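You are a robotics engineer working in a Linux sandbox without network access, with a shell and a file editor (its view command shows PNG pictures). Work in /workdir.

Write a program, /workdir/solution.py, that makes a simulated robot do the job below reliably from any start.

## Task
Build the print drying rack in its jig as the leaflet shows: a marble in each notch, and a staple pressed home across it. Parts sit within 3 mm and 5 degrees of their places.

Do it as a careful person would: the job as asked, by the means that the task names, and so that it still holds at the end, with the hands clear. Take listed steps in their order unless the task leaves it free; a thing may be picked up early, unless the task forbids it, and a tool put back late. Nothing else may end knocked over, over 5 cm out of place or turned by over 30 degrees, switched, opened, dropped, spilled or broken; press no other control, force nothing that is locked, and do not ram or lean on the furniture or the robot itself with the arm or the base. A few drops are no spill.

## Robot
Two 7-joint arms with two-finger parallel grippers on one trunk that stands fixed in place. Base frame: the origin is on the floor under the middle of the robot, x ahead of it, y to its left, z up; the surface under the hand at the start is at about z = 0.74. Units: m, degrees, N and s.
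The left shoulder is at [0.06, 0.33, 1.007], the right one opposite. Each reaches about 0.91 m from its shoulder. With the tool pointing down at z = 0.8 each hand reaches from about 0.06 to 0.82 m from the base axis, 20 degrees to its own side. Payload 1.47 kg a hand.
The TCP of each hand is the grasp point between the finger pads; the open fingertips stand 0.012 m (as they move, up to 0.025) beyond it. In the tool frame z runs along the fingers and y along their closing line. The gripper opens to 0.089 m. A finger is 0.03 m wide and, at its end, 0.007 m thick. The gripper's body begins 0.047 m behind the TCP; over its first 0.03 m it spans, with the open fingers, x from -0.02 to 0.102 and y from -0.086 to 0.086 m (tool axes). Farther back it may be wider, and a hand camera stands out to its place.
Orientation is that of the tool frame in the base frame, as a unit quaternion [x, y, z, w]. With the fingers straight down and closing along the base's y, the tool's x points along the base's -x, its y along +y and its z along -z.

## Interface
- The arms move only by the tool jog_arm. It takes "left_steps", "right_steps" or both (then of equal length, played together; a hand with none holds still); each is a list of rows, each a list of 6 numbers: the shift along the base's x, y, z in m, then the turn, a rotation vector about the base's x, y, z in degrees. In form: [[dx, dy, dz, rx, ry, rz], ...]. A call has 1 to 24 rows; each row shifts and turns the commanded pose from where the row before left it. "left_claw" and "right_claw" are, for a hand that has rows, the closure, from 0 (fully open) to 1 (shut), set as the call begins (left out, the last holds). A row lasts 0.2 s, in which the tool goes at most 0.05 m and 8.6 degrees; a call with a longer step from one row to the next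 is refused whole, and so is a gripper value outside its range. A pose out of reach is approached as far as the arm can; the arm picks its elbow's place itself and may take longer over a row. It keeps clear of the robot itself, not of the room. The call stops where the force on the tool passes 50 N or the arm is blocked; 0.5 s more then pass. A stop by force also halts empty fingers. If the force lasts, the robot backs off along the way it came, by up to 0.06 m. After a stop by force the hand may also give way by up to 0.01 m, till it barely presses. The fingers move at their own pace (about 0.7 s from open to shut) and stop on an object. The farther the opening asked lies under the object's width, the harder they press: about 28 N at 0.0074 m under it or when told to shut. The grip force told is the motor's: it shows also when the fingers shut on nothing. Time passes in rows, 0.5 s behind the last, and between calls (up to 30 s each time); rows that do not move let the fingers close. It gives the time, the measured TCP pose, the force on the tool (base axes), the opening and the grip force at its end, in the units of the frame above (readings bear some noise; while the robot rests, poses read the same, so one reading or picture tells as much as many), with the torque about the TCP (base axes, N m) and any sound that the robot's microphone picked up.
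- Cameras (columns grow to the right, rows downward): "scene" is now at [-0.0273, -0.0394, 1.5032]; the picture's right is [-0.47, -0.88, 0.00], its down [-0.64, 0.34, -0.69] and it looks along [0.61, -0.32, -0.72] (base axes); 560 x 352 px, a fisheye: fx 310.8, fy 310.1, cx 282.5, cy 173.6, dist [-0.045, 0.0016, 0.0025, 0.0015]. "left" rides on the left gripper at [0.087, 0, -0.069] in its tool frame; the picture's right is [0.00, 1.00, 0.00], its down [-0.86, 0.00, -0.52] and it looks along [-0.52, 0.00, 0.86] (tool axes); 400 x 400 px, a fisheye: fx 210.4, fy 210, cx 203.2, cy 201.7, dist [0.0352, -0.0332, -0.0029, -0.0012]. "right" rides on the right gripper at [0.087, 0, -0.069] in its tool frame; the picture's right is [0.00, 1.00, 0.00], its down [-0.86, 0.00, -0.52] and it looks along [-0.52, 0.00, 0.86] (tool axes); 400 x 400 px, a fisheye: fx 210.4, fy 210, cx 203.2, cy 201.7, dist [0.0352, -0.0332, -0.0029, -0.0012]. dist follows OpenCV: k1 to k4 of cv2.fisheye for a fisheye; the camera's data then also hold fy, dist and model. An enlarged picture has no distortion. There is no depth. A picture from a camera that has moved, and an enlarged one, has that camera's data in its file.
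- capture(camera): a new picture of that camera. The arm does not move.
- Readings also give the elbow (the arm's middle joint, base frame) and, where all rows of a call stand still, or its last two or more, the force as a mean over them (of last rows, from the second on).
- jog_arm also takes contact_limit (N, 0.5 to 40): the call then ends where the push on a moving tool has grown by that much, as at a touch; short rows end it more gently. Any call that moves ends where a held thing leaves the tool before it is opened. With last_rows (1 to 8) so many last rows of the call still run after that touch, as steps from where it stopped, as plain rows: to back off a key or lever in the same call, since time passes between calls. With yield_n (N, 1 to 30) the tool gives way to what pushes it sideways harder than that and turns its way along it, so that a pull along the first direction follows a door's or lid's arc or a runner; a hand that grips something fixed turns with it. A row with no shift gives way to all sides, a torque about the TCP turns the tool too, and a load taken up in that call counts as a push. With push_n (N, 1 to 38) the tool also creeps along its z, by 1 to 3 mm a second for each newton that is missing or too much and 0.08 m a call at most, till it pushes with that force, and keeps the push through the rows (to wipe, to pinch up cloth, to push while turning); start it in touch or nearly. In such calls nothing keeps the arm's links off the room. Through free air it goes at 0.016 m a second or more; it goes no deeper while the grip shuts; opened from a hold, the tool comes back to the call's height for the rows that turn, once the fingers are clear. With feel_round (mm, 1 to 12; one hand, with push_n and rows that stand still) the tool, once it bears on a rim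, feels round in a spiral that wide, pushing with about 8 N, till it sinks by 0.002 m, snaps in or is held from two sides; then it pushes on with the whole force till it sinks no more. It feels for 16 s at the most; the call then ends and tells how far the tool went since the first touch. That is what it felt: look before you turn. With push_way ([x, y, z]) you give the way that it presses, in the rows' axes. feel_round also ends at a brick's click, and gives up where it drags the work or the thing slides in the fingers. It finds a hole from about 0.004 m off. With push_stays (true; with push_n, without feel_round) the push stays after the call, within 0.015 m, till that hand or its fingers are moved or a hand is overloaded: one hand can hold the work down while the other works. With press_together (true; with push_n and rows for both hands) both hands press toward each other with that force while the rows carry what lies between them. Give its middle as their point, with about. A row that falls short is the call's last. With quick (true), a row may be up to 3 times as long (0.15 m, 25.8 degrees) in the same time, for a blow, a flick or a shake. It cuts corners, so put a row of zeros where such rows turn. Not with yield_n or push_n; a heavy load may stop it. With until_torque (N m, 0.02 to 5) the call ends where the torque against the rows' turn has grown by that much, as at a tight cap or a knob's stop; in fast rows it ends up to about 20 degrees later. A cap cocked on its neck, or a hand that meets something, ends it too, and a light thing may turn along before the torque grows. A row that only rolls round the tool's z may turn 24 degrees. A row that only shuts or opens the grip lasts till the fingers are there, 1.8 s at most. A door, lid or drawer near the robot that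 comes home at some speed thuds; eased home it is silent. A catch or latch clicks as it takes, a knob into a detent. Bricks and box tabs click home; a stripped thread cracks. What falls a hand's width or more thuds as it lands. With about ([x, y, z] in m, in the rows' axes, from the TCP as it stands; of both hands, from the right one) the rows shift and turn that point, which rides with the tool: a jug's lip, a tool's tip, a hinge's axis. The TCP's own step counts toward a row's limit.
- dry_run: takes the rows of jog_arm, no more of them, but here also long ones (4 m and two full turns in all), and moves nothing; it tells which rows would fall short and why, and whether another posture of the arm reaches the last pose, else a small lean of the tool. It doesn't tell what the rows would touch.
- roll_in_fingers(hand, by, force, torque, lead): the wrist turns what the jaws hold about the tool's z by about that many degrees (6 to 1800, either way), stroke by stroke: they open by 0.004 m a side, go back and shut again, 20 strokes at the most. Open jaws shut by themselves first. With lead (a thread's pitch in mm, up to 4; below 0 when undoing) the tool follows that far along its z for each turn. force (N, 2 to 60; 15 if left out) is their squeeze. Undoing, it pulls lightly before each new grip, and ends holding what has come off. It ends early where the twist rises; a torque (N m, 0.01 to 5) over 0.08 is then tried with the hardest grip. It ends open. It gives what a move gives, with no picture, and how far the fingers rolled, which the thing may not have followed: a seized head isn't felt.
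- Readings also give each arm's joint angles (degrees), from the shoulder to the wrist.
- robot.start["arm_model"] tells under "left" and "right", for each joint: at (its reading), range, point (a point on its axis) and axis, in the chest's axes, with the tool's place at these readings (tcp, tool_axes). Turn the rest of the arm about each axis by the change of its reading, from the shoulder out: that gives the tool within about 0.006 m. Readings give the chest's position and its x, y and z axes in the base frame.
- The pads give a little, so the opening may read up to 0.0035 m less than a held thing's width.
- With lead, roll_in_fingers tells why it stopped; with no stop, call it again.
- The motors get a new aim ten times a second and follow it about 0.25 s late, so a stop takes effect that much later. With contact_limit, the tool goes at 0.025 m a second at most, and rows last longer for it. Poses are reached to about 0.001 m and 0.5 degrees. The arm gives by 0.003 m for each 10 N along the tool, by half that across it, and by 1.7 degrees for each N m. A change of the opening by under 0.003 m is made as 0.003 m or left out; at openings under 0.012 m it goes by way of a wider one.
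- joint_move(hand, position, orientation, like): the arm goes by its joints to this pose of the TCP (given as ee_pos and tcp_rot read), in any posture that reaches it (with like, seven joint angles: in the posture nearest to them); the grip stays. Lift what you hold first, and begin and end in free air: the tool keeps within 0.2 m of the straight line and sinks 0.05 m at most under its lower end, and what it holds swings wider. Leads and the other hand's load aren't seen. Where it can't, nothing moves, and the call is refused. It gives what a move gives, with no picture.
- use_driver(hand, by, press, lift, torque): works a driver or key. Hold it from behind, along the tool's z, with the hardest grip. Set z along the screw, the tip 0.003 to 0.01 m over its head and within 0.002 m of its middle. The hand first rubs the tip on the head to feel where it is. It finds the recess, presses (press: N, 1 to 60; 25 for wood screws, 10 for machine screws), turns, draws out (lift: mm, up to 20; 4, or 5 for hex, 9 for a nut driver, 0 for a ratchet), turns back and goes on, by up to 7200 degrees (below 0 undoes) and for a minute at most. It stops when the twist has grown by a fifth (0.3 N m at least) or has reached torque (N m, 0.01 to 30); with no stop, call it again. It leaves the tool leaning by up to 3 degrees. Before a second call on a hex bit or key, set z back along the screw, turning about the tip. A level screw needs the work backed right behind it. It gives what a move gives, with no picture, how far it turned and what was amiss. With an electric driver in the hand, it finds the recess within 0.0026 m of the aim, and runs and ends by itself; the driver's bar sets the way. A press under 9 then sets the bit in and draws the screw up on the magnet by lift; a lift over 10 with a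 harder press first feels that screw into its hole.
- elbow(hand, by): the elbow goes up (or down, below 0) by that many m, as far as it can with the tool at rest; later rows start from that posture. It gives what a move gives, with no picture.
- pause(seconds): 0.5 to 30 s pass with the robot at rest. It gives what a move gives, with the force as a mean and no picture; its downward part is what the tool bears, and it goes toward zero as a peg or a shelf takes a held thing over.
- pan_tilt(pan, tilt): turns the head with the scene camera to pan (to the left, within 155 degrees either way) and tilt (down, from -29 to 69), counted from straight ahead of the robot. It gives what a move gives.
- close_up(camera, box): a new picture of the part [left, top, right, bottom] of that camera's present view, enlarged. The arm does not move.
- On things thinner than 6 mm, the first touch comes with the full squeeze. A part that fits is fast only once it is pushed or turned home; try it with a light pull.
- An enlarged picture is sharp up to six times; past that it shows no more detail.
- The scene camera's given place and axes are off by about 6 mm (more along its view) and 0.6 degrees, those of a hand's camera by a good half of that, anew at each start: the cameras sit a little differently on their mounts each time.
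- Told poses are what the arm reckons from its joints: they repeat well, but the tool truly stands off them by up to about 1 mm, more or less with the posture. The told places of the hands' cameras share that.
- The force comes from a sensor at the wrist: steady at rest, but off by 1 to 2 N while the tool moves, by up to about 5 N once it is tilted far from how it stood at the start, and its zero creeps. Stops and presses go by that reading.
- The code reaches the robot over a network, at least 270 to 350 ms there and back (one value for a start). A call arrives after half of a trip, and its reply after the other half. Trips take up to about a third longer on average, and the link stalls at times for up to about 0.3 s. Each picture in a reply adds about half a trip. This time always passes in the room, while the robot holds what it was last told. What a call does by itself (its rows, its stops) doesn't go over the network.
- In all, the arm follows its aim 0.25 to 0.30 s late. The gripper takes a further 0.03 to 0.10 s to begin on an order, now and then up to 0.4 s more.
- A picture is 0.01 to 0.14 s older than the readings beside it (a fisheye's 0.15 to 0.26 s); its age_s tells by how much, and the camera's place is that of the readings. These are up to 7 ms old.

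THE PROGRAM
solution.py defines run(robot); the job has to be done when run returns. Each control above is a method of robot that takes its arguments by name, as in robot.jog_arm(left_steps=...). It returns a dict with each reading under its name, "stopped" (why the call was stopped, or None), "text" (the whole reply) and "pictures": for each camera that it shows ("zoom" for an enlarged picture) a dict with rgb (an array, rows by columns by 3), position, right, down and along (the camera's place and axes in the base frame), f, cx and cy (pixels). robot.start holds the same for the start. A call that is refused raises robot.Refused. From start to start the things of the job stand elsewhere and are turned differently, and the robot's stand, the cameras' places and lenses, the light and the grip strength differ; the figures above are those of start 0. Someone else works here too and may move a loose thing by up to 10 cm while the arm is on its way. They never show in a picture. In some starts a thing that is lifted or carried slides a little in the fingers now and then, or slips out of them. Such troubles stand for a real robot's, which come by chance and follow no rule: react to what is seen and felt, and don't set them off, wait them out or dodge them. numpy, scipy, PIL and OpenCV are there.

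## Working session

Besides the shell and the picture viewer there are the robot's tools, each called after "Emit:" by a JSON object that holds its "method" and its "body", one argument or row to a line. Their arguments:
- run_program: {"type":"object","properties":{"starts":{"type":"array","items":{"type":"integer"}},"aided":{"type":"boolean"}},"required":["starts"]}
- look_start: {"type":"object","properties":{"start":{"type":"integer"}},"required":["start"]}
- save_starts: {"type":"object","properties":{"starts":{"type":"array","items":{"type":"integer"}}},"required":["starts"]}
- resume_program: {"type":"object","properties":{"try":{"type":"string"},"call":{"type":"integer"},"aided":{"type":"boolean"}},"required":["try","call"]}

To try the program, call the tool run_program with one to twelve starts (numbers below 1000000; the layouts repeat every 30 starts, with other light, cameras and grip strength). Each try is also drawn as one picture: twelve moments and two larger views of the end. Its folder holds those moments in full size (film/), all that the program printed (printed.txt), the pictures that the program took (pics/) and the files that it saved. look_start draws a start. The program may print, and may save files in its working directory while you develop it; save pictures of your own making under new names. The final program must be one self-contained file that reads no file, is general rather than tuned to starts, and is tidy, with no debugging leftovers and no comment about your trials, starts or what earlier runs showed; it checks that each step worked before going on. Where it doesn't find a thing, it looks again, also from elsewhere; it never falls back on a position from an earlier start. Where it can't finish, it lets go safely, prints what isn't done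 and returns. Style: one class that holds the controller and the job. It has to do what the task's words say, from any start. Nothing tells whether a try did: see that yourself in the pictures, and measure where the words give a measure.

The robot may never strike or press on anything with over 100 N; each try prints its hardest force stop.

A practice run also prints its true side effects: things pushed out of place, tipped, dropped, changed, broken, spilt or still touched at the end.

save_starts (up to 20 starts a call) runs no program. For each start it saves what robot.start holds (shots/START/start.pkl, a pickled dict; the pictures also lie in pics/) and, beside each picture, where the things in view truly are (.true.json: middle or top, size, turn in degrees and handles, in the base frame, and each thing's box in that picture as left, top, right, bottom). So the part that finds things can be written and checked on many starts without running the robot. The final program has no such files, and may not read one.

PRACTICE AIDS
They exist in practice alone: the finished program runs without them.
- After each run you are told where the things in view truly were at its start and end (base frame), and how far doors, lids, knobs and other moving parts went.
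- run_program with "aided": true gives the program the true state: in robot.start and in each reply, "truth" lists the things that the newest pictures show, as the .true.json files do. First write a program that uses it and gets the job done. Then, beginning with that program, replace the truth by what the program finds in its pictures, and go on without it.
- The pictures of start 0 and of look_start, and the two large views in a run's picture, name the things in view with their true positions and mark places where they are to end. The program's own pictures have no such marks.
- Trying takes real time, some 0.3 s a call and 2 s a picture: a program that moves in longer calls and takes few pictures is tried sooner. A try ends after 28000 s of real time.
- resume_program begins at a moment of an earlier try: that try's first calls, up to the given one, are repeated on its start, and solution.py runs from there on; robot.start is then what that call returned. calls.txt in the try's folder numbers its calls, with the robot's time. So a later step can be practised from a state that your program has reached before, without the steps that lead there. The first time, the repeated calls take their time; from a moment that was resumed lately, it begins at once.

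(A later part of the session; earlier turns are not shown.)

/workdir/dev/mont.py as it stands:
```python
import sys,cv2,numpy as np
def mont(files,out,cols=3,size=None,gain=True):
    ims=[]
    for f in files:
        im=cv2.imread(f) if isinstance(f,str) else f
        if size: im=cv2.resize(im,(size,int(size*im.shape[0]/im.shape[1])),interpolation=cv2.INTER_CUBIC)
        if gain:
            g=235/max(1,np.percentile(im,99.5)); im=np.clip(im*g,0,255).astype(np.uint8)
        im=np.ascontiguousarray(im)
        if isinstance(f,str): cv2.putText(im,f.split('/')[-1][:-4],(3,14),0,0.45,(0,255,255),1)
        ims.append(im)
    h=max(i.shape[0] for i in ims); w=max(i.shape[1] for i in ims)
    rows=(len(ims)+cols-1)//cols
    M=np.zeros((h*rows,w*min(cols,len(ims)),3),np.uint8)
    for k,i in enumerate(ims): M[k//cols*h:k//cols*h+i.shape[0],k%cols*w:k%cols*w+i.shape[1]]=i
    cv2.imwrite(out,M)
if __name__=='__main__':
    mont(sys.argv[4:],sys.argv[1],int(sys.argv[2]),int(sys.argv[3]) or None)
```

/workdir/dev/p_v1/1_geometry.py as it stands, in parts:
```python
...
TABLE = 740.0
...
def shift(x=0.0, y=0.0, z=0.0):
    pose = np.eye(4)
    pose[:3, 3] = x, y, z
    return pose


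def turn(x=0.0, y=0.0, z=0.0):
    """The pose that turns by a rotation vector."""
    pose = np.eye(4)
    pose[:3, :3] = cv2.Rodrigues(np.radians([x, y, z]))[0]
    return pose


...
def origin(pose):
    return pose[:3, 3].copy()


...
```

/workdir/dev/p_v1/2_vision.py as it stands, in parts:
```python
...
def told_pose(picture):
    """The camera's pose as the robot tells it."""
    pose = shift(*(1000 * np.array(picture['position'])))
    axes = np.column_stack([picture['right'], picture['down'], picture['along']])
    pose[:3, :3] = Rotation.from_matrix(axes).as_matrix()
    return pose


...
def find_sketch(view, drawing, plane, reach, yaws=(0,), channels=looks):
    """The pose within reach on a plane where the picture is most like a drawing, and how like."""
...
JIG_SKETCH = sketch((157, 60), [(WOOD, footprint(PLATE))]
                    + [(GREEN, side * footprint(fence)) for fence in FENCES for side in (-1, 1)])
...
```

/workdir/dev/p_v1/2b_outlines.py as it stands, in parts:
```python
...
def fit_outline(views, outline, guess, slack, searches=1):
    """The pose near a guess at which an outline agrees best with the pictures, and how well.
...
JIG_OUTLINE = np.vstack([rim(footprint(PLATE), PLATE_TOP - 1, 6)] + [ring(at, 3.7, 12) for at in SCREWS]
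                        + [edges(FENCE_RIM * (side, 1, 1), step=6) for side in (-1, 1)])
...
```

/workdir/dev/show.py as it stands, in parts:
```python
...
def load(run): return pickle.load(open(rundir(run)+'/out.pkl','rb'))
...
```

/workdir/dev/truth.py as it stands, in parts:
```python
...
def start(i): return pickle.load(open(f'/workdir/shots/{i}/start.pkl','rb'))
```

Emit:
{"method": "run_program", "body": {
  "starts": [60,63,64,65,67,68,69,74],
  "aided": true
}}

```text
start 60: the program ran to its end; ended at 502 s after 223 calls; force stops 0; side effects: none; picture: runs/022_start60/film.png
truly, at the start (base frame, m): notched rail middle [0.437, -0.226, 0.753], turned 58.0 degrees; blue marble middle [0.646, -0.314, 0.75], turned -158.0 degrees; blue marble middle [0.604, -0.108, 0.759], turned -129.0 degrees; blue marble middle [0.609, -0.212, 0.759], turned 47.0 degrees; wire staple middle [0.5, -0.005, 0.757], turned -90.0 degrees; wire staple middle [0.545, -0.005, 0.757], turned -90.0 degrees; wire staple middle [0.59, -0.005, 0.757], turned -90.0 degrees; white sample box right front ear middle [0.478, 0.187, 0.741], turned to -0.0 degrees (shut 90.0, open 0.0); blue bundle middle [0.565, 0.105, 0.748], turned 0.0 degrees; white sample box right side middle [0.565, 0.187, 0.741], turned to 0.0 degrees (shut 90.0, open 0.0); drying rack leaflet middle [0.798, -0.248, 0.873], turned -96.0 degrees
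truly, at the end (base frame, m): notched rail middle [0.585, -0.204, 0.762], turned -90.0 degrees; blue marble middle [0.584, -0.125, 0.763], turned -68.0 degrees; blue marble middle [0.584, -0.202, 0.763], turned -42.0 degrees; blue marble middle [0.583, -0.278, 0.763], turned 20.0 degrees; wire staple middle [0.582, -0.28, 0.768], turned -90.0 degrees; wire staple middle [0.582, -0.204, 0.768], turned -90.0 degrees; wire staple middle [0.582, -0.128, 0.768], turned -90.0 degrees; drying rack leaflet middle [0.798, -0.248, 0.873], turned -96.0 degrees; blue bundle middle [0.565, 0.105, 0.748], turned 0.0 degrees; white sample box inner wall middle [0.418, 0.34, 0.741], turned to -0.0 degrees (shut 90.0, open 0.0); white sample box wall top middle [0.447, 0.34, 0.741], turned to -0.0 degrees (shut 90.0, open 0.0); white sample box front wall middle [0.477, 0.34, 0.741], turned to -0.0 degrees (shut 90.0, open 0.0); white sample box right front ear middle [0.478, 0.187, 0.741], turned to -0.0 degrees (shut 90.0, open 0.0); white sample box right side middle [0.565, 0.187, 0.741], turned to 0.0 degrees (shut 90.0, open 0.0); white sample box right back ear middle [0.653, 0.187, 0.741], turned to 0.0 degrees (shut 90.0, open 0.0); white sample box middle [0.565, 0.34, 0.741], turned -90.0 degrees
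truly, parts that move: white sample box right front ear turns from 90 (shut) to 0 (open) degrees: -0 at the start, -0 to -0 on the way, -0 at the end; white sample box right side turns from 90 (shut) to 0 (open) degrees: 0 at the start, 0 to 0 on the way, 0 at the end; white sample box inner wall turns from 90 (shut) to 0 (open) degrees: -0 at the start, -0 to -0 on the way, -0 at the end; white sample box wall top turns from 90 (shut) to 0 (open) degrees: -0 at the start, -0 to -0 on the way, -0 at the end; white sample box front wall turns from 90 (shut) to 0 (open) degrees: -0 at the start, -0 to -0 on the way, -0 at the end; white sample box left front ear turns from 90 (shut) to 0 (open) degrees: -0 at the start, -0 to -0 on the way, -0 at the end; white sample box back wall turns from 90 (shut) to 0 (open) degrees: -0 at the start, -0 to -0 on the way, -0 at the end; white sample box right back ear turns from 90 (shut) to 0 (open) degrees: 0 at the start, 0 to 0 on the way, 0 at the end
223;501.9

start 63: the program ran to its end; ended at 479 s after 200 calls; force stops 0; side effects: none; picture: runs/022_start63/film.png
truly, at the start (base frame, m): notched rail middle [0.44, -0.233, 0.753], turned -87.0 degrees; blue marble middle [0.668, -0.122, 0.75], turned -127.0 degrees; blue marble middle [0.515, -0.157, 0.75], turned 145.0 degrees; blue marble middle [0.671, -0.273, 0.75], turned 40.0 degrees; wire staple middle [0.5, -0.005, 0.757], turned -90.0 degrees; white sample box right front ear middle [0.478, 0.187, 0.741], turned to -0.0 degrees (shut 90.0, open 0.0); blue bundle middle [0.565, 0.105, 0.748], turned 0.0 degrees; white sample box right side middle [0.565, 0.187, 0.741], turned to 0.0 degrees (shut 90.0, open 0.0); white sample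 box inner wall middle [0.418, 0.34, 0.741], turned to -0.0 degrees (shut 90.0, open 0.0); white sample box wall top middle [0.447, 0.34, 0.741], turned to -0.0 degrees (shut 90.0, open 0.0); white sample box front wall middle [0.477, 0.34, 0.741], turned to -0.0 degrees (shut 90.0, open 0.0); white sample box right back ear middle [0.653, 0.187, 0.741], turned to 0.0 degrees (shut 90.0, open 0.0); white sample box middle [0.565, 0.34, 0.741], turned -90.0 degrees
truly, at the end (base frame, m): notched rail middle [0.585, -0.204, 0.762], turned -90.0 degrees; blue marble middle [0.583, -0.203, 0.763], turned -127.0 degrees; blue marble middle [0.583, -0.126, 0.763], turned -125.0 degrees; blue marble middle [0.583, -0.278, 0.763], turned 85.0 degrees; wire staple middle [0.582, -0.28, 0.768], turned -90.0 degrees; wire staple middle [0.582, -0.204, 0.768], turned -90.0 degrees; wire staple middle [0.582, -0.128, 0.768], turned -90.0 degrees; drying rack leaflet middle [0.836, -0.156, 0.873], turned -99.0 degrees; blue bundle middle [0.565, 0.105, 0.748], turned 0.0 degrees; white sample box inner wall middle [0.418, 0.34, 0.741], turned to -0.0 degrees (shut 90.0, open 0.0); white sample box wall top middle [0.447, 0.34, 0.741], turned to -0.0 degrees (shut 90.0, open 0.0); white sample box front wall middle [0.477, 0.34, 0.741], turned to -0.0 degrees (shut 90.0, open 0.0); white sample box right front ear middle [0.478, 0.187, 0.741], turned to -0.0 degrees (shut 90.0, open 0.0); white sample box right side middle [0.565, 0.187, 0.741], turned to 0.0 degrees (shut 90.0, open 0.0); white sample box right back ear middle [0.653, 0.187, 0.741], turned to 0.0 degrees (shut 90.0, open 0.0); white sample box middle [0.565, 0.34, 0.741], turned -90.0 degrees
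truly, parts that move: white sample box right front ear turns from 90 (shut) to 0 (open) degrees: -0 at the start, -0 to -0 on the way, -0 at the end; white sample box right side turns from 90 (shut) to 0 (open) degrees: 0 at the start, 0 to 0 on the way, 0 at the end; white sample box inner wall turns from 90 (shut) to 0 (open) degrees: -0 at the start, -0 to -0 on the way, -0 at the end; white sample box wall top turns from 90 (shut) to 0 (open) degrees: -0 at the start, -0 to -0 on the way, -0 at the end; white sample box front wall turns from 90 (shut) to 0 (open) degrees: -0 at the start, -0 to -0 on the way, -0 at the end; white sample box right back ear turns from 90 (shut) to 0 (open) degrees: 0 at the start, 0 to 0 on the way, 0 at the end; white sample box left front ear turns from 90 (shut) to 0 (open) degrees: -0 at the start, -0 to -0 on the way, -0 at the end; white sample box back wall turns from 90 (shut) to 0 (open) degrees: -0 at the start, -0 to -0 on the way, -0 at the end
200;478.5;the rail is no longer where it was

start 64: the program ran to its end; ended at 484 s after 214 calls; force stops 0; side effects: none; picture: runs/022_start64/film.png
truly, at the start (base frame, m): notched rail middle [0.471, -0.261, 0.753], turned -95.0 degrees; blue marble middle [0.647, -0.215, 0.75], turned -9.0 degrees; blue marble middle [0.414, -0.472, 0.75], turned 87.0 degrees; blue marble middle [0.572, -0.24, 0.759], turned -35.0 degrees; wire staple middle [0.545, -0.055, 0.757], turned -90.0 degrees; blue bundle middle [0.565, 0.055, 0.748], turned 0.0 degrees; white sample box right front ear middle [0.478, 0.137, 0.741], turned to -0.0 degrees (shut 90.0, open 0.0); white sample box right side middle [0.565, 0.137, 0.741], turned to 0.0 degrees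 (shut 90.0, open 0.0)
truly, at the end (base frame, m): notched rail middle [0.585, -0.255, 0.762], turned -90.0 degrees; blue marble middle [0.582, -0.175, 0.763], turned 81.0 degrees; blue marble middle [0.583, -0.327, 0.763], turned -93.0 degrees; blue marble middle [0.583, -0.252, 0.763], turned -39.0 degrees; wire staple middle [0.582, -0.331, 0.768], turned -90.0 degrees; wire staple middle [0.582, -0.255, 0.768], turned -90.0 degrees; wire staple middle [0.582, -0.179, 0.768], turned -90.0 degrees; drying rack leaflet middle [0.841, -0.271, 0.873], turned -76.0 degrees; blue bundle middle [0.565, 0.055, 0.748], turned 0.0 degrees; white sample box inner wall middle [0.418, 0.29, 0.741], turned to -0.0 degrees (shut 90.0, open 0.0); white sample box wall top middle [0.447, 0.29, 0.741], turned to -0.0 degrees (shut 90.0, open 0.0); white sample box front wall middle [0.477, 0.29, 0.741], turned to -0.0 degrees (shut 90.0, open 0.0); white sample box right side middle [0.565, 0.137, 0.741], turned to 0.0 degrees (shut 90.0, open 0.0); white sample box right front ear middle [0.478, 0.137, 0.741], turned to -0.0 degrees (shut 90.0, open 0.0); white sample box right back ear middle [0.653, 0.137, 0.741], turned to 0.0 degrees (shut 90.0, open 0.0); white sample box middle [0.565, 0.29, 0.741], turned -90.0 degrees
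truly, parts that move: white sample box right front ear turns from 90 (shut) to 0 (open) degrees: -0 at the start, -0 to -0 on the way, -0 at the end; white sample box right side turns from 90 (shut) to 0 (open) degrees: 0 at the start, 0 to 0 on the way, 0 at the end; white sample box inner wall turns from 90 (shut) to 0 (open) degrees: -0 at the start, -0 to -0 on the way, -0 at the end; white sample box wall top turns from 90 (shut) to 0 (open) degrees: -0 at the start, -0 to -0 on the way, -0 at the end; white sample box front wall turns from 90 (shut) to 0 (open) degrees: -0 at the start, -0 to -0 on the way, -0 at the end; white sample box left front ear turns from 90 (shut) to 0 (open) degrees: -0 at the start, -0 to -0 on the way, -0 at the end; white sample box left side turns from 90 (shut) to 0 (open) degrees: 0 at the start, 0 to 0 on the way, 0 at the end; white sample box back wall turns from 90 (shut) to 0 (open) degrees: -0 at the start, -0 to -0 on the way, -0 at the end
214;484.1

start 65: the program ran to its end; ended at 466 s after 204 calls; force stops 0; side effects: none; picture: runs/022_start65/film.png
truly, at the start (base frame, m): notched rail middle [0.442, -0.213, 0.753], turned 90.0 degrees; blue marble middle [0.61, -0.233, 0.75], turned -157.0 degrees; blue marble middle [0.425, -0.446, 0.75], turned -127.0 degrees; blue marble middle [0.542, -0.228, 0.759], turned 57.0 degrees; wire staple middle [0.45, -0.005, 0.757], turned -90.0 degrees; wire staple middle [0.495, -0.005, 0.757], turned -90.0 degrees; wire staple middle [0.54, -0.005, 0.757], turned -90.0 degrees; blue bundle middle [0.515, 0.105, 0.748], turned 0.0 degrees; white sample box right front ear middle [0.428, 0.187, 0.741], turned to -0.0 degrees (shut 90.0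, open 0.0); white sample box right side middle [0.515, 0.187, 0.741], turned to 0.0 degrees (shut 90.0, open 0.0); white sample box right back ear middle [0.603, 0.187, 0.741], turned to 0.0 degrees (shut 90.0, open 0.0); white sample box right lid wing middle [0.69, 0.199, 0.741], turned to 0.0 degrees (shut 90.0, open 0.0); white sample box front wall middle [0.427, 0.34, 0.741], turned to -0.0 degrees (shut 90.0, open 0.0); white sample box middle [0.515, 0.34, 0.741], turned -90.0 degrees; white sample box wall top middle [0.397, 0.34, 0.741], turned to -0.0 degrees (shut 90.0, open 0.0); white sample box inner wall middle [0.368, 0.34, 0.741], turned to -0.0 degrees (shut 90.0, open 0.0)
truly, at the end (base frame, m): notched rail middle [0.534, -0.205, 0.762], turned -90.0 degrees; blue marble middle [0.532, -0.126, 0.763], turned -67.0 degrees; blue marble middle [0.533, -0.202, 0.763], turned 52.0 degrees; blue marble middle [0.532, -0.278, 0.763], turned 78.0 degrees; wire staple middle [0.531, -0.281, 0.768], turned -90.0 degrees; wire staple middle [0.531, -0.205, 0.768], turned -90.0 degrees; wire staple middle [0.532, -0.129, 0.768], turned -90.0 degrees; drying rack leaflet middle [0.77, -0.191, 0.873], turned -90.0 degrees; blue bundle middle [0.515, 0.105, 0.748], turned 0.0 degrees; white sample box inner wall middle [0.368, 0.34, 0.741], turned to -0.0 degrees (shut 90.0, open 0.0); white sample box wall top middle [0.397, 0.34, 0.741], turned to -0.0 degrees (shut 90.0, open 0.0); white sample box front wall middle [0.427, 0.34, 0.741], turned to -0.0 degrees (shut 90.0, open 0.0); white sample box right front ear middle [0.428, 0.187, 0.741], turned to -0.0 degrees (shut 90.0, open 0.0); white sample box middle [0.515, 0.34, 0.741], turned -90.0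 degrees; white sample box right side middle [0.515, 0.187, 0.741], turned to 0.0 degrees (shut 90.0, open 0.0); white sample box right back ear middle [0.603, 0.187, 0.741], turned to 0.0 degrees (shut 90.0, open 0.0)
truly, parts that move: white sample box right front ear turns from 90 (shut) to 0 (open) degrees: -0 at the start, -0 to -0 on the way, -0 at the end; white sample box right side turns from 90 (shut) to 0 (open) degrees: 0 at the start, 0 to 0 on the way, 0 at the end; white sample box right back ear turns from 90 (shut) to 0 (open) degrees: 0 at the start, 0 to 0 on the way, 0 at the end; white sample box right lid wing turns from 90 (shut) to 0 (open) degrees: 0 at the start, 0 to 0 on the way, 0 at the end; white sample box front wall turns from 90 (shut) to 0 (open) degrees: -0 at the start, -0 to -0 on the way, -0 at the end; white sample box wall top turns from 90 (shut) to 0 (open) degrees: -0 at the start, -0 to -0 on the way, -0 at the end; white sample box inner wall turns from 90 (shut) to 0 (open) degrees: -0 at the start, -0 to -0 on the way, -0 at the end; white sample box left front ear turns from 90 (shut) to 0 (open) degrees: -0 at the start, -0 to -0 on the way, -0 at the end
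204;465.4

start 67: the program ran to its end; ended at 516 s after 215 calls; force stops 0; side effects: none; picture: runs/022_start67/film.png
truly, at the start (base frame, m): notched rail middle [0.474, -0.308, 0.753], turned 87.0 degrees; blue marble middle [0.568, -0.545, 0.75], turned -21.0 degrees; blue marble middle [0.599, -0.263, 0.759], turned -15.0 degrees; blue marble middle [0.571, -0.436, 0.75], turned -164.0 degrees; wire staple middle [0.55, -0.105, 0.757], turned -90.0 degrees; wire staple middle [0.595, -0.105, 0.757], turned -90.0 degrees; wire staple middle [0.64, -0.105, 0.757], turned -90.0 degrees; white sample box right front ear middle [0.528, 0.087, 0.741], turned to -0.0 degrees (shut 90.0, open 0.0); blue bundle middle [0.615, 0.005, 0.748], turned 0.0 degrees; white sample box right side middle [0.615, 0.087, 0.741], turned to 0.0 degrees (shut 90.0, open 0.0); white sample box right back ear middle [0.703, 0.087, 0.741], turned to 0.0 degrees (shut 90.0, open 0.0); white sample box wall top middle [0.497, 0.24, 0.741], turned to -0.0 degrees (shut 90.0, open 0.0); white sample box inner wall middle [0.468, 0.24, 0.741], turned to -0.0 degrees (shut 90.0, open 0.0); white sample box front wall middle [0.527, 0.24, 0.741], turned to -0.0 degrees (shut 90.0, open 0.0); white sample box middle [0.615, 0.24, 0.741], turned -90.0 degrees; drying rack leaflet middle [0.798, -0.345, 0.873], turned -92.0 degrees
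truly, at the end (base frame, m): notched rail middle [0.636, -0.305, 0.762], turned -90.0 degrees; blue marble middle [0.633, -0.302, 0.763], turned 159.0 degrees; blue marble middle [0.634, -0.378, 0.763], turned -15.0 degrees; blue marble middle [0.634, -0.226, 0.763], turned -74.0 degrees; wire staple middle [0.633, -0.381, 0.768], turned -90.0 degrees; wire staple middle [0.633, -0.305, 0.768], turned -90.0 degrees; wire staple middle [0.633, -0.229, 0.768], turned -90.0 degrees; drying rack leaflet middle [0.798, -0.345, 0.873], turned -92.0 degrees; blue bundle middle [0.615, 0.005, 0.748], turned 0.0 degrees; white sample box inner wall middle [0.468, 0.24, 0.741], turned to -0.0 degrees (shut 90.0, open 0.0); white sample box wall top middle [0.497, 0.24, 0.741], turned to -0.0 degrees (shut 90.0, open 0.0); white sample box front wall middle [0.527, 0.24, 0.741], turned to -0.0 degrees (shut 90.0, open 0.0); white sample box right side middle [0.615, 0.087, 0.741], turned to 0.0 degrees (shut 90.0, open 0.0); white sample box right back ear middle [0.703, 0.087, 0.741], turned to 0.0 degrees (shut 90.0, open 0.0); white sample box left front ear middle [0.528, 0.393, 0.741], turned to -0.0 degrees (shut 90.0, open 0.0); white sample box right front ear middle [0.528, 0.087, 0.741], turned to -0.0 degrees (shut 90.0, open 0.0)
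truly, parts that move: white sample box right front ear turns from 90 (shut) to 0 (open) degrees: -0 at the start, -0 to -0 on the way, -0 at the end; white sample box right side turns from 90 (shut) to 0 (open) degrees: 0 at the start, 0 to 0 on the way, 0 at the end; white sample box right back ear turns from 90 (shut) to 0 (open) degrees: 0 at the start, 0 to 0 on the way, 0 at the end; white sample box wall top turns from 90 (shut) to 0 (open) degrees: -0 at the start, -0 to -0 on the way, -0 at the end; white sample box inner wall turns from 90 (shut) to 0 (open) degrees: -0 at the start, -0 to -0 on the way, -0 at the end; white sample box front wall turns from 90 (shut) to 0 (open) degrees: -0 at the start, -0 to -0 on the way, -0 at the end; white sample box left front ear turns from 90 (shut) to 0 (open) degrees: -0 at the start, -0 to -0 on the way, -0 at the end; white sample box left side turns from 90 (shut) to 0 (open) degrees: 0 at the start, 0 to 0 on the way, 0 at the end
215;516.3

start 68: the program ran to its end; ended at 26 s after 17 calls; force stops 0; side effects: none; picture: runs/022_start68/film.png
truly, at the start (base frame, m): notched rail middle [0.516, -0.27, 0.753], turned -91.0 degrees; blue marble middle [0.573, -0.227, 0.75], turned -168.0 degrees; blue marble middle [0.556, -0.498, 0.75], turned -135.0 degrees; blue marble middle [0.445, -0.298, 0.75], turned -134.0 degrees; wire staple middle [0.55, -0.055, 0.757], turned -90.0 degrees; wire staple middle [0.595, -0.055, 0.757], turned -90.0 degrees; blue bundle middle [0.615, 0.055, 0.748], turned 0.0 degrees; white sample box right front ear middle [0.528, 0.137, 0.741], turned to -0.0 degrees (shut 90.0, open 0.0); white sample box right side middle [0.615, 0.137,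 0.741], turned to 0.0 degrees (shut 90.0, open 0.0); white sample box right back ear middle [0.703, 0.137, 0.741], turned to 0.0 degrees (shut 90.0, open 0.0); white sample box inner wall middle [0.468, 0.29, 0.741], turned to -0.0 degrees (shut 90.0, open 0.0); white sample box wall top middle [0.497, 0.29, 0.741], turned to -0.0 degrees (shut 90.0, open 0.0)
truly, at the end (base frame, m): notched rail middle [0.516, -0.27, 0.753], turned -91.0 degrees; blue marble middle [0.573, -0.227, 0.75], turned -168.0 degrees; blue marble middle [0.556, -0.498, 0.75], turned -135.0 degrees; blue marble middle [0.445, -0.298, 0.75], turned -134.0 degrees; wire staple middle [0.595, -0.055, 0.757], turned -90.0 degrees; white sample box inner wall middle [0.468, 0.29, 0.741], turned to -0.0 degrees (shut 90.0, open 0.0); white sample box wall top middle [0.497, 0.29, 0.741], turned to -0.0 degrees (shut 90.0, open 0.0); white sample box front wall middle [0.527, 0.29, 0.741], turned to -0.0 degrees (shut 90.0, open 0.0); white sample box right front ear middle [0.528, 0.137, 0.741], turned to -0.0 degrees (shut 90.0, open 0.0); white sample box left front ear middle [0.528, 0.443, 0.741], turned to -0.0 degrees (shut 90.0, open 0.0); white sample box middle [0.615, 0.29, 0.741], turned -90.0 degrees; white sample box right side middle [0.615, 0.137, 0.741], turned to 0.0 degrees (shut 90.0, open 0.0); drying rack leaflet middle [0.871, -0.306, 0.873], turned -86.0 degrees; white sample box left side middle [0.615, 0.443, 0.741], turned to 0.0 degrees (shut 90.0, open 0.0); blue bundle middle [0.615, 0.055, 0.748], turned 0.0 degrees
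truly, parts that move: white sample box right front ear turns from 90 (shut) to 0 (open) degrees: -0 at the start, -0 to -0 on the way, -0 at the end; white sample box right side turns from 90 (shut) to 0 (open) degrees: 0 at the start, 0 to 0 on the way, 0 at the end; white sample box right back ear turns from 90 (shut) to 0 (open) degrees: 0 at the start, 0 to 0 on the way, 0 at the end; white sample box inner wall turns from 90 (shut) to 0 (open) degrees: -0 at the start, -0 to -0 on the way, -0 at the end; white sample box wall top turns from 90 (shut) to 0 (open) degrees: -0 at the start, -0 to -0 on the way, -0 at the end; white sample box front wall turns from 90 (shut) to 0 (open) degrees: -0 at the start, -0 to -0 on the way, -0 at the end; white sample box left front ear turns from 90 (shut) to 0 (open) degrees: -0 at the start, -0 to -0 on the way, -0 at the end; white sample box left side turns from 90 (shut) to 0 (open) degrees: 0 at the start, 0 to 0 on the way, 0 at the end
17;26.2;the leaflet was not found;the leaflet was not found;the leaflet was not found;the leaflet was not found;the leaflet was not found;the leaflet was not found;the leaflet was not found; as the leaflet was not found. Not done: finding the jig, the rail in the jig, the right marble, the middle marble, the left marble, the right staple, the middle staple, the left staple.

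start 69: the program ran to its end; ended at 401 s after 184 calls; force stops 0; side effects: none; picture: runs/022_start69/film.png
truly, at the start (base frame, m): notched rail middle [0.475, -0.229, 0.753], turned -97.0 degrees; blue marble middle [0.382, -0.252, 0.75], turned -11.0 degrees; blue marble middle [0.4, -0.29, 0.75], turned -118.0 degrees; blue marble middle [0.557, -0.403, 0.764], turned 142.0 degrees; wire staple middle [0.5, -0.005, 0.757], turned -90.0 degrees; wire staple middle [0.59, -0.005, 0.757], turned -90.0 degrees; blue bundle middle [0.565, 0.105, 0.748], turned 0.0 degrees; white sample box right front ear middle [0.478, 0.187, 0.741], turned to -0.0 degrees (shut 90.0, open 0.0); white sample box right side middle [0.565, 0.187, 0.741], turned to 0.0 degrees (shut 90.0, open 0.0); white sample box right back ear middle [0.653, 0.187, 0.741], turned to 0.0 degrees (shut 90.0, open 0.0); white sample box wall top middle [0.447, 0.34, 0.741], turned to -0.0 degrees (shut 90.0, open 0.0); white sample box front wall middle [0.477, 0.34, 0.741], turned to -0.0 degrees (shut 90.0, open 0.0); white sample box inner wall middle [0.418, 0.34, 0.741], turned to -0.0 degrees (shut 90.0, open 0.0); white sample box middle [0.565, 0.34, 0.741], turned -90.0 degrees; white sample box right lid wing middle [0.739, 0.199, 0.741], turned to 0.0 degrees (shut 90.0, open 0.0)
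truly, at the end (base frame, m): notched rail middle [0.585, -0.204, 0.762], turned -90.0 degrees; blue marble middle [0.583, -0.125, 0.763], turned -11.0 degrees; blue marble middle [0.583, -0.202, 0.763], turned -118.0 degrees; blue marble middle [0.583, -0.278, 0.763], turned -158.0 degrees; wire staple middle [0.583, -0.28, 0.768], turned -90.0 degrees; wire staple middle [0.582, -0.204, 0.768], turned -90.0 degrees; wire staple middle [0.582, -0.128, 0.768], turned -89.0 degrees; drying rack leaflet middle [0.84, -0.206, 0.873], turned -85.0 degrees; blue bundle middle [0.565, 0.105, 0.748], turned 0.0 degrees; white sample box inner wall middle [0.418, 0.34, 0.741], turned to -0.0 degrees (shut 90.0, open 0.0); white sample box wall top middle [0.447, 0.34, 0.741], turned to -0.0 degrees (shut 90.0, open 0.0); white sample box front wall middle [0.477, 0.34, 0.741], turned to -0.0 degrees (shut 90.0, open 0.0); white sample box right front ear middle [0.478, 0.187, 0.741], turned to -0.0 degrees (shut 90.0, open 0.0); white sample box right side middle [0.565, 0.187, 0.741], turned to 0.0 degrees (shut 90.0, open 0.0); white sample box right back ear middle [0.653, 0.187, 0.741], turned to 0.0 degrees (shut 90.0, open 0.0); white sample box middle [0.565, 0.34, 0.741], turned -90.0 degrees
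truly, parts that move: white sample box right front ear turns from 90 (shut) to 0 (open) degrees: -0 at the start, -0 to -0 on the way, -0 at the end; white sample box right side turns from 90 (shut) to 0 (open) degrees: 0 at the start, 0 to 0 on the way, 0 at the end; white sample box right back ear turns from 90 (shut) to 0 (open) degrees: 0 at the start, 0 to 0 on the way, 0 at the end; white sample box wall top turns from 90 (shut) to 0 (open) degrees: -0 at the start, -0 to -0 on the way, -0 at the end; white sample box front wall turns from 90 (shut) to 0 (open) degrees: -0 at the start, -0 to -0 on the way, -0 at the end; white sample box inner wall turns from 90 (shut) to 0 (open) degrees: -0 at the start, -0 to -0 on the way, -0 at the end; white sample box right lid wing turns from 90 (shut) to 0 (open) degrees: 0 at the start, 0 to 0 on the way, 0 at the end; white sample box left front ear turns from 90 (shut) to 0 (open) degrees: -0 at the start, -0 to -0 on the way, -0 at the end
184;400.6

start 74: the program ran to its end; ended at 436 s after 184 calls; force stops 0; side effects: none; picture: runs/022_start74/film.png
truly, at the start (base frame, m): notched rail middle [0.544, -0.213, 0.753], turned -93.0 degrees; blue marble middle [0.664, -0.462, 0.75], turned -145.0 degrees; blue marble middle [0.746, -0.315, 0.75], turned 152.0 degrees; blue marble middle [0.571, -0.454, 0.75], turned 120.0 degrees; wire staple middle [0.595, -0.005, 0.757], turned -90.0 degrees; white sample box right front ear middle [0.528, 0.187, 0.741], turned to -0.0 degrees (shut 90.0, open 0.0); blue bundle middle [0.615, 0.105, 0.748], turned 0.0 degrees; white sample box right side middle [0.615, 0.187, 0.741], turned to 0.0 degrees (shut 90.0, open 0.0); white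 sample box wall top middle [0.497, 0.34, 0.741], turned to -0.0 degrees (shut 90.0, open 0.0); white sample box inner wall middle [0.468, 0.34, 0.741], turned to -0.0 degrees (shut 90.0, open 0.0); white sample box front wall middle [0.527, 0.34, 0.741], turned to -0.0 degrees (shut 90.0, open 0.0); white sample box right back ear middle [0.703, 0.187, 0.741], turned to 0.0 degrees (shut 90.0, open 0.0); white sample box middle [0.615, 0.34, 0.741], turned -90.0 degrees; white sample box back wall middle [0.703, 0.34, 0.741], turned to -0.0 degrees (shut 90.0, open 0.0); white sample box right lid wing middle [0.789, 0.199, 0.741], turned to 0.0 degrees (shut 90.0, open 0.0)
truly, at the end (base frame, m): notched rail middle [0.636, -0.205, 0.762], turned -90.0 degrees; blue marble middle [0.634, -0.278, 0.763], turned 33.0 degrees; blue marble middle [0.634, -0.126, 0.763], turned -118.0 degrees; blue marble middle [0.633, -0.202, 0.763], turned -59.0 degrees; wire staple middle [0.633, -0.281, 0.768], turned -90.0 degrees; wire staple middle [0.633, -0.205, 0.768], turned -90.0 degrees; wire staple middle [0.633, -0.129, 0.768], turned -90.0 degrees; drying rack leaflet middle [0.853, -0.126, 0.873], turned -88.0 degrees; blue bundle middle [0.615, 0.105, 0.748], turned 0.0 degrees; white sample box inner wall middle [0.468, 0.34, 0.741], turned to -0.0 degrees (shut 90.0, open 0.0); white sample box wall top middle [0.497, 0.34, 0.741], turned to -0.0 degrees (shut 90.0, open 0.0); white sample box front wall middle [0.527, 0.34, 0.741], turned to -0.0 degrees (shut 90.0, open 0.0); white sample box right side middle [0.615, 0.187, 0.741], turned to 0.0 degrees (shut 90.0, open 0.0); white sample box right front ear middle [0.528, 0.187, 0.741], turned to -0.0 degrees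 (shut 90.0, open 0.0); white sample box right back ear middle [0.703, 0.187, 0.741], turned to 0.0 degrees (shut 90.0, open 0.0); white sample box right lid wing middle [0.789, 0.199, 0.741], turned to 0.0 degrees (shut 90.0, open 0.0)
truly, parts that move: white sample box right front ear turns from 90 (shut) to 0 (open) degrees: -0 at the start, -0 to -0 on the way, -0 at the end; white sample box right side turns from 90 (shut) to 0 (open) degrees: 0 at the start, 0 to 0 on the way, 0 at the end; white sample box wall top turns from 90 (shut) to 0 (open) degrees: -0 at the start, -0 to -0 on the way, -0 at the end; white sample box inner wall turns from 90 (shut) to 0 (open) degrees: -0 at the start, -0 to -0 on the way, -0 at the end; white sample box front wall turns from 90 (shut) to 0 (open) degrees: -0 at the start, -0 to -0 on the way, -0 at the end; white sample box right back ear turns from 90 (shut) to 0 (open) degrees: 0 at the start, 0 to 0 on the way, 0 at the end; white sample box back wall turns from 90 (shut) to 0 (open) degrees: -0 at the start, -0 to -0 on the way, -0 at the end; white sample box right lid wing turns from 90 (shut) to 0 (open) degrees: 0 at the start, 0 to 0 on the way, 0 at the end
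184;435.6
```

```bash
cd /workdir/dev; cat ../runs/022_start68/log.txt | head -30; cat show.py v.py; python v.py 2 700 22/68:0 22/74:0
```

```text
#1 t3.1 park_left_hand [ 358.9 -391.5  999.2] F [ 0.1 -0.1  0.4] w 88.9 0.1 
#2 t5.8 find_station>overviews>travel>swing [ 516.6 -284.4  990.3] F [-0.2 -0.3 -0.1] w 88.9 0.0 
#3 t7.6 find_station>overviews>set_fingers [ 516.4 -284.5  990.1] F [-0.2 -0.1 -0.3] w 0.0 22.5 
#4 pic0 find_station>overviews>look
  FIT find_station 230 0.48 [-13.6  -3.9   0. ] [ 0.   0.  -0.9] at [ 502.1 -260.4  740. ]
SETBACK the leaflet was not found
#5 t10.1 find_station>overviews>travel>swing [ 516.3 -284.5  990.1] F [-0.4 -0.1 -0.1] w 0.0 22.8 
#6 pic1 find_station>overviews>look
  FIT find_station 230 0.5 [-14.   -3.9   0. ] [ 0.   0.  -0.8] at [ 502.1 -260.   740. ]
SETBACK the leaflet was not found
#7 t12.6 find_station>overviews>travel>swing [ 516.3 -284.5  990.1] F [-0.3 -0.2 -0.2] w 0.0 23.0 
#8 pic2 find_station>overviews>look
  FIT find_station 230 0.48 [-14.1  -3.8   0. ] [ 0.  0. -1.] at [ 502.2 -259.9  740. ]
SETBACK the leaflet was not found
#9 t15.2 find_station>overviews>travel>swing [ 516.3 -284.5  990.1] F [-0.3  0.   0. ] w 0.0 22.2 
#10 pic3 find_station>overviews>look
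  FIT find_station 230 0.49 [-13.7  -3.8   0. ] [ 0.   0.  -0.8] at [ 502.2 -260.3  740. ]
SETBACK the leaflet was not found
#11 t17.6 find_station>overviews>travel>swing [ 516.3 -284.5  990.1] F [-0.4 -0.3  0. ] w 0.0 22.9 
#12 pic4 find_station>overviews>look
  FIT find_station 230 0.48 [-14.  -4.   0.] [ 0.   0.  -0.9] at [ 502. -260.  740.]
SETBACK the leaflet was not found
#13 t20.0 find_station>overviews>travel>swing [ 516.3 -284.5  990.1] F [-0.3 -0.2  0. ] w 0.0 22.8 
#14 pic5 find_station>overviews>look
  FIT find_station 230 0.49 [-21.9  -3.7   0. ] [ 0.  0. -1.] at [ 502.3 -252.1  740. ]
SETBACK the leaflet was not found
#15 t22.8 find_station>overviews>travel>swing [ 516.3 -284.5  990.1] F [-0.3  0.   0.1] w 0.0 22.8 
#16 pic6 find_station>overviews>look
  FIT find_station 230 0.49 [-14.  -4.   0.] [ 0.   0.  -0.9] at [ 502. -260.  740.]
SETBACK the leaflet was not found
import sys,pickle,cv2,numpy as np,glob,os
from mont import mont
def rundir(run):
    run=str(run); return glob.glob(f'/workdir/runs/{int(run.split("/")[0]):03d}_start'+(run.split('/')[1] if '/' in run else '*'))[0]
def load(run): return pickle.load(open(rundir(run)+'/out.pkl','rb'))
def bright(rgb):
    im=rgb[...,::-1].copy(); g=235/np.percentile(im,99.5); return np.clip(255*(np.clip(im*g,0,None)/255)**0.8,0,255).astype('u1')
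if __name__=='__main__':
    if os.path.exists(sys.argv[2]): os.remove(sys.argv[2])
    L=load(sys.argv[1]); ims=[]
    for i in (sys.argv[5:] or range(len(L))):
        if int(i)>=len(L): continue
        e=L[int(i)]; im=bright(e['pic']['rgb'])
        cv2.putText(im,f"{i} {e['name'][-40:]}",(3,14),0,0.45,(0,255,255),1); ims.append(im)
    mont(ims,sys.argv[2],int(sys.argv[3]),int(sys.argv[4]) or None,gain=False)
from lab import *
# v.py cols size RUN/START:idx,idx ...
ims=[]
for a in sys.argv[3:]:
    r,I=a.split(':'); L=load(r)
    for i in I.split(','):
        raw=i.endswith('r'); e=L[int(i.rstrip('r'))]; F=[] if raw else e.get('fits',[])
        if F and F[0][0]=='find_rail': F=[max(F,key=lambda f:f[3])]
        ims.append(draw(view_of(e),[(f[1],f[2]) for f in F],f"{r} {i} "+' '.join('%.2f'%f[3] for f in F)))
out(ims,int(sys.argv[1]),int(sys.argv[2]))
```

View /workdir/dev/c.png

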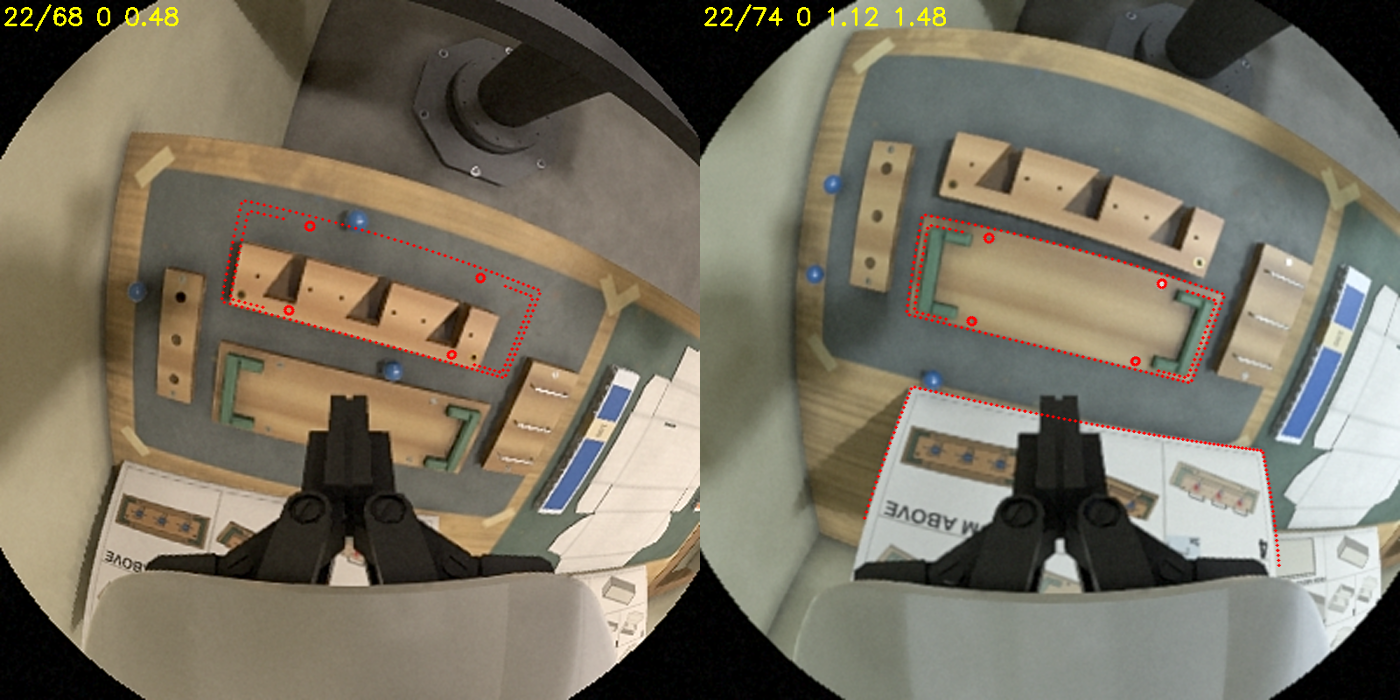

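```bash
cd /workdir; ls shots | tr '\n' ' '; echo; cat dev/jigs.py | head -30; cat dev/plan.py
```

```text
0 1 10 11 12 13 14 15 16 17 18 19 2 20 21 22 23 24 25 26 27 28 29 3 4 5 6 7 8 9 
from truth import *
import numpy as np
def marbles(i): return [np.array(t['centre'])*1e3 for t in truth(i) if 'marble' in t['name']]
def rail(i): return [(np.array(t['centre'])*1e3,t['yaw']) for t in truth(i) if 'notched' in t['name']][0]
def leaflet(i): return ([(np.array(t['centre'])*1e3,t['yaw'],t['size']) for t in truth(i) if 'rack leaflet' in t['name']]+[(np.zeros(3),-90,0)])[0]
from lab import *
import json
exec(open('p/3_control.py').read()+open('p/4_job.py').read())
JJ=pickle.load(open('J.pkl','rb'))
class R: pass
def builder(i):
    r=R(); r.start=pickle.load(open(f'../shots/{i}/start.pkl','rb')); b=RackBuilder(r); T={}
    for f in glob.glob(f'../shots/{i}/pics/*.true.json'):
        d=json.load(open(f)); d=d if isinstance(d,list) else d['things']
        for t in d: T[t['name'],tuple(t['centre'])]=t
    b.jig=shift(*JJ[i],TABLE)@turn(z=-90); b.staple_block=b.jig@shift(-200,-40); b.dimple_block=b.jig@shift(190,-40)
    b.leaflet=b.jig@shift(0,115)@turn(x=-28)
    for (n,c),t in T.items():
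        c=np.array(c)*1e3
        if 'marble' in n: b.marbles.append(c)
        if 'notched' in n: b.rail=shift(*c)@turn(z=t['yaw'])@shift(z=13)
        if 'rack leaflet' in n: b.leaflet=shift(c[0],c[1],TABLE)@turn(z=t['yaw'])@shift(y=-95)@turn(x=-28)
    return b
if __name__=='__main__':
  for i in range(30):
    b=builder(i); loose=b.rail; s=''
    for m in b.marbles:
        u=apply(inv(b.jig),m); b.rail=loose if abs(u[2]-19)<1.5 else b.jig@shift(z=35); t=time.time(); g=b.marble_grasp(m)
        if g is None: s+=f' NONE{u.round().tolist()} {time.time()-t:.0f}s'
        else:
            body=np.vstack([hand_points(20),hand_points(27)]); room=distance(apply(g,body),b.around(m)).min(); lean=np.degrees(np.arcsin(g[2,0]))
            if room<3 or abs(lean)>20: s+=f' {u.round().astype(int).tolist()} room {room:.1f} lean {lean:.0f} {time.time()-t:.0f}s'
    if s: print(i,s,flush=True)
```

Emit:
{"method": "save_starts", "body": {
  "starts": [68,98,128,158,91,92,93,94,95,96,97,99,100,101,102,103,104,105,106,107]
}}

```text
shots/68: start.pkl, pics/000_scene.true.json, pics/000_right.true.json, pics/000_left.true.json
shots/98: start.pkl, pics/000_scene.true.json, pics/000_right.true.json, pics/000_left.true.json
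shots/128: start.pkl, pics/000_scene.true.json, pics/000_right.true.json, pics/000_left.true.json
shots/158: start.pkl, pics/000_scene.true.json, pics/000_right.true.json, pics/000_left.true.json
shots/91: start.pkl, pics/000_scene.true.json, pics/000_right.true.json, pics/000_left.true.json
shots/92: start.pkl, pics/000_scene.true.json, pics/000_right.true.json, pics/000_left.true.json
shots/93: start.pkl, pics/000_scene.true.json, pics/000_right.true.json, pics/000_left.true.json
shots/94: start.pkl, pics/000_scene.true.json, pics/000_right.true.json, pics/000_left.true.json
shots/95: start.pkl, pics/000_scene.true.json, pics/000_right.true.json, pics/000_left.true.json
shots/96: start.pkl, pics/000_scene.true.json, pics/000_right.true.json, pics/000_left.true.json
shots/97: start.pkl, pics/000_scene.true.json, pics/000_right.true.json, pics/000_left.true.json
shots/99: start.pkl, pics/000_scene.true.json, pics/000_right.true.json, pics/000_left.true.json
shots/100: start.pkl, pics/000_scene.true.json, pics/000_right.true.json, pics/000_left.true.json
shots/101: start.pkl, pics/000_scene.true.json, pics/000_right.true.json, pics/000_left.true.json
shots/102: start.pkl, pics/000_scene.true.json, pics/000_right.true.json, pics/000_left.true.json
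shots/103: start.pkl, pics/000_scene.true.json, pics/000_right.true.json, pics/000_left.true.json
shots/104: start.pkl, pics/000_scene.true.json, pics/000_right.true.json, pics/000_left.true.json
shots/105: start.pkl, pics/000_scene.true.json, pics/000_right.true.json, pics/000_left.true.json
shots/106: start.pkl, pics/000_scene.true.json, pics/000_right.true.json, pics/000_left.true.json
shots/107: start.pkl, pics/000_scene.true.json, pics/000_right.true.json, pics/000_left.true.json
```

```bash
cd /workdir/dev; cat > t22.py <<'EOF'
from lab import *
JJ=pickle.load(open('J.pkl','rb'))
plane = shift(550, -250, TABLE + 15) @ turn(z=-90)
for i in sorted(map(int,os.listdir('../shots'))):
    s=pickle.load(open(f'../shots/{i}/start.pkl','rb')); line=f'{i:3d} '
    for cam in ('right','scene'):
        p=s['pictures'][cam]; v=dict(p,pose=told_pose(p))
        f,l=find_sketch(v,JIG_SKETCH,plane,(300,300),range(-12,13,3))
        g,m=fit_outline([v],JIG_OUTLINE,f@shift(z=-15),(25,25,0,0,0,5),3)
        line+=f' {cam} like {l:.2f} merit {m:.2f} err {(origin(f)[:2]-JJ[i%30]).round()}'.ljust(52)
    print(line, (np.array(s['right_ee_pos'])*1e3).round())
EOF
python t22.py
```

```text
  0  right like 0.61 merit 0.95 err [-1. -1.]            scene like 0.59 merit 0.73 err [ -5. -15.]          [ 451. -364.  998.]
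  1  right like 0.67 merit 0.91 err [ -3. -11.]          scene like 0.75 merit 0.84 err [-3.  9.]            [ 362. -428. 1090.]
  2  right like 0.73 merit 0.83 err [-7. -5.]            scene like 0.57 merit 0.73 err [ 3. 15.]            [ 376. -270. 1076.]
  3  right like 0.79 merit 0.90 err [-5.  1.]            scene like 0.77 merit 0.89 err [1. 3.]              [ 475. -349. 1040.]
  4  right like 0.65 merit 0.94 err [-11.   1.]          scene like 0.60 merit 0.75 err [-9.  3.]            [ 414. -430. 1091.]
  5  right like 0.54 merit 0.68 err [-3. -3.]            scene like 0.53 merit 0.53 err [ 5. 11.]            [ 408. -332. 1036.]
  6  right like 0.67 merit 0.80 err [-9.  1.]            scene like 0.31 merit 0.32 err [-27. 146.]          [ 330. -325. 1044.]
  7  right like 0.67 merit 0.84 err [-7. -3.]            scene like 0.69 merit 0.73 err [  9. -15.]          [ 372. -383. 1083.]
  8  right like 0.44 merit 0.77 err [-13.  -1.]          scene like 0.69 merit 0.74 err [-5. -1.]            [ 374. -410. 1024.]
  9  right like 0.77 merit 1.00 err [-9. -3.]            scene like 0.74 merit 0.83 err [ 1. -1.]            [ 393. -356. 1091.]
 10  right like 0.74 merit 1.12 err [-5. -9.]            scene like 0.72 merit 0.90 err [ 3. -5.]            [ 420. -366. 1060.]
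 11  right like 0.65 merit 1.00 err [-7. -3.]            scene like 0.62 merit 0.85 err [11. -5.]            [ 422. -327. 1043.]
 12  right like 0.79 merit 1.10 err [ 1. -1.]            scene like 0.76 merit 0.90 err [11.  1.]            [ 395. -359. 1060.]
 13  right like 0.70 merit 0.96 err [-11.  -1.]          scene like 0.65 merit 0.82 err [-15.   5.]          [ 441. -300. 1027.]
 14  right like 0.57 merit 0.78 err [-3. -9.]            scene like 0.63 merit 0.69 err [11. -1.]            [ 420. -368. 1091.]
 15  right like 0.67 merit 0.96 err [-5. -5.]            scene like 0.71 merit 0.86 err [-9. -9.]            [ 460. -294. 1030.]
 16  right like 0.66 merit 0.99 err [-3. -7.]            scene like 0.63 merit 0.88 err [-1. -1.]            [ 373. -275. 1067.]
 17  right like 0.72 merit 0.92 err [-11.   5.]          scene like 0.65 merit 0.83 err [-9. 15.]            [ 404. -367. 1090.]
 18  right like 0.59 merit 0.89 err [-1. -7.]            scene like 0.66 merit 0.73 err [-5. -7.]            [ 444. -327. 1010.]
 19  right like 0.57 merit 0.92 err [-5. -1.]            scene like 0.57 merit 0.67 err [ 3. 11.]            [ 448. -458. 1023.]
 20  right like 0.55 merit 0.79 err [-5. -5.]            scene like 0.56 merit 0.62 err [1. 1.]              [ 425. -323. 1035.]
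 21  right like 0.72 merit 1.02 err [-5. -1.]            scene like 0.69 merit 0.82 err [-13.  -1.]          [ 453. -347. 1016.]
 22  right like 0.72 merit 0.76 err [-7.  3.]            scene like 0.25 merit 0.26 err [-198.  226.]        [ 411. -335. 1002.]
 23  right like 0.59 merit 0.91 err [-5.  3.]            scene like 0.57 merit 0.79 err [-13.  21.]          [ 459. -421. 1041.]
 24  right like 0.59 merit 0.93 err [-9. -7.]            scene like 0.72 merit 0.80 err [7. 9.]              [ 512. -363.  983.]
 25  right like 0.77 merit 0.94 err [-1. -7.]            scene like 0.75 merit 0.74 err [-1.  1.]            [ 428. -479. 1072.]
 26  right like 0.71 merit 0.93 err [-13.  -1.]          scene like 0.69 merit 0.81 err [-15.  -5.]          [ 451. -409. 1091.]
 27  right like 0.75 merit 1.08 err [-9. -3.]            scene like 0.73 merit 0.74 err [1. 1.]              [ 439. -352. 1018.]
 28  right like 0.62 merit 0.82 err [-5.  1.]            scene like 0.60 merit 0.73 err [ 1. 25.]            [ 435. -349. 1081.]
 29  right like 0.67 merit 0.85 err [-3. -7.]            scene like 0.70 merit 0.74 err [19. -5.]            [ 436. -309. 1056.]
 68  right like 0.41 merit 0.53 err [-129.  -19.]        scene like 0.68 merit 0.73 err [21.  5.]            [ 359. -392.  999.]
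 91  right like 0.44 merit 0.77 err [-9. -3.]            scene like 0.69 merit 0.81 err [ 5. -1.]            [ 340. -411. 1012.]
 92  right like 0.60 merit 0.79 err [-17.  -9.]          scene like 0.74 merit 0.83 err [-9. -9.]            [ 467. -294. 1036.]
 93  right like 0.76 merit 0.93 err [-9. -5.]            scene like 0.75 merit 0.83 err [-27.  -5.]          [ 369. -280. 1074.]
 94  right like 0.63 merit 0.82 err [-7. -3.]            scene like 0.61 merit 0.76 err [ 3. -1.]            [ 409. -448. 1083.]
 95  right like 0.56 merit 0.89 err [-5. -1.]            scene like 0.56 merit 0.74 err [  7. -11.]          [ 365. -366. 1090.]
 96  right like 0.70 merit 0.88 err [-7. -1.]            scene like 0.68 merit 0.77 err [-5. 13.]            [ 392. -363. 1047.]
 97  right like 0.59 merit 0.85 err [-5. -1.]            scene like 0.69 merit 0.72 err [-9.  1.]            [ 444. -462.  995.]
 98  right like 0.71 merit 0.84 err [-1. -3.]            scene like 0.71 merit 0.81 err [11.  7.]            [ 444. -420. 1071.]
 99  right like 0.79 merit 0.99 err [-1.  1.]            scene like 0.73 merit 0.82 err [1. 3.]              [ 443. -380. 1077.]
100  right like 0.76 merit 1.15 err [ 1. -5.]            scene like 0.46 merit 0.65 err [7. 9.]              [ 452. -363. 1067.]
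101  right like 0.65 merit 0.97 err [-3. -1.]            scene like 0.61 merit 0.84 err [ 1. -1.]            [ 426. -313. 1055.]
102  right like 0.72 merit 1.29 err [-1. -3.]            scene like 0.75 merit 1.02 err [ 3. -1.]            [ 545. -348. 1026.]
103  right like 0.59 merit 0.73 err [-3. -3.]            scene like 0.29 merit 0.42 err [1. 9.]              [ 356. -296.  995.]
104  right like 0.64 merit 0.67 err [-5. -5.]            scene like 0.54 merit 0.68 err [-11.   9.]          [ 382. -262. 1060.]
105  right like 0.67 merit 0.99 err [-5. -5.]            scene like 0.70 merit 0.80 err [-3.  5.]            [ 444. -316. 1027.]
106  right like 0.64 merit 0.87 err [-3.  3.]            scene like 0.54 merit 0.68 err [-3. 13.]            [ 321. -333. 1067.]
107  right like 0.63 merit 0.95 err [-1. -1.]            scene like 0.61 merit 0.78 err [1. 7.]              [ 421. -332. 1053.]
128  right like 0.65 merit 0.87 err [-13.  -1.]          scene like 0.72 merit 0.82 err [ 7. -1.]            [ 409. -426. 1090.]
158  right like 0.66 merit 0.78 err [-13.  -5.]          scene like 0.75 merit 0.84 err [-3.  9.]            [ 409. -351. 1054.]
```

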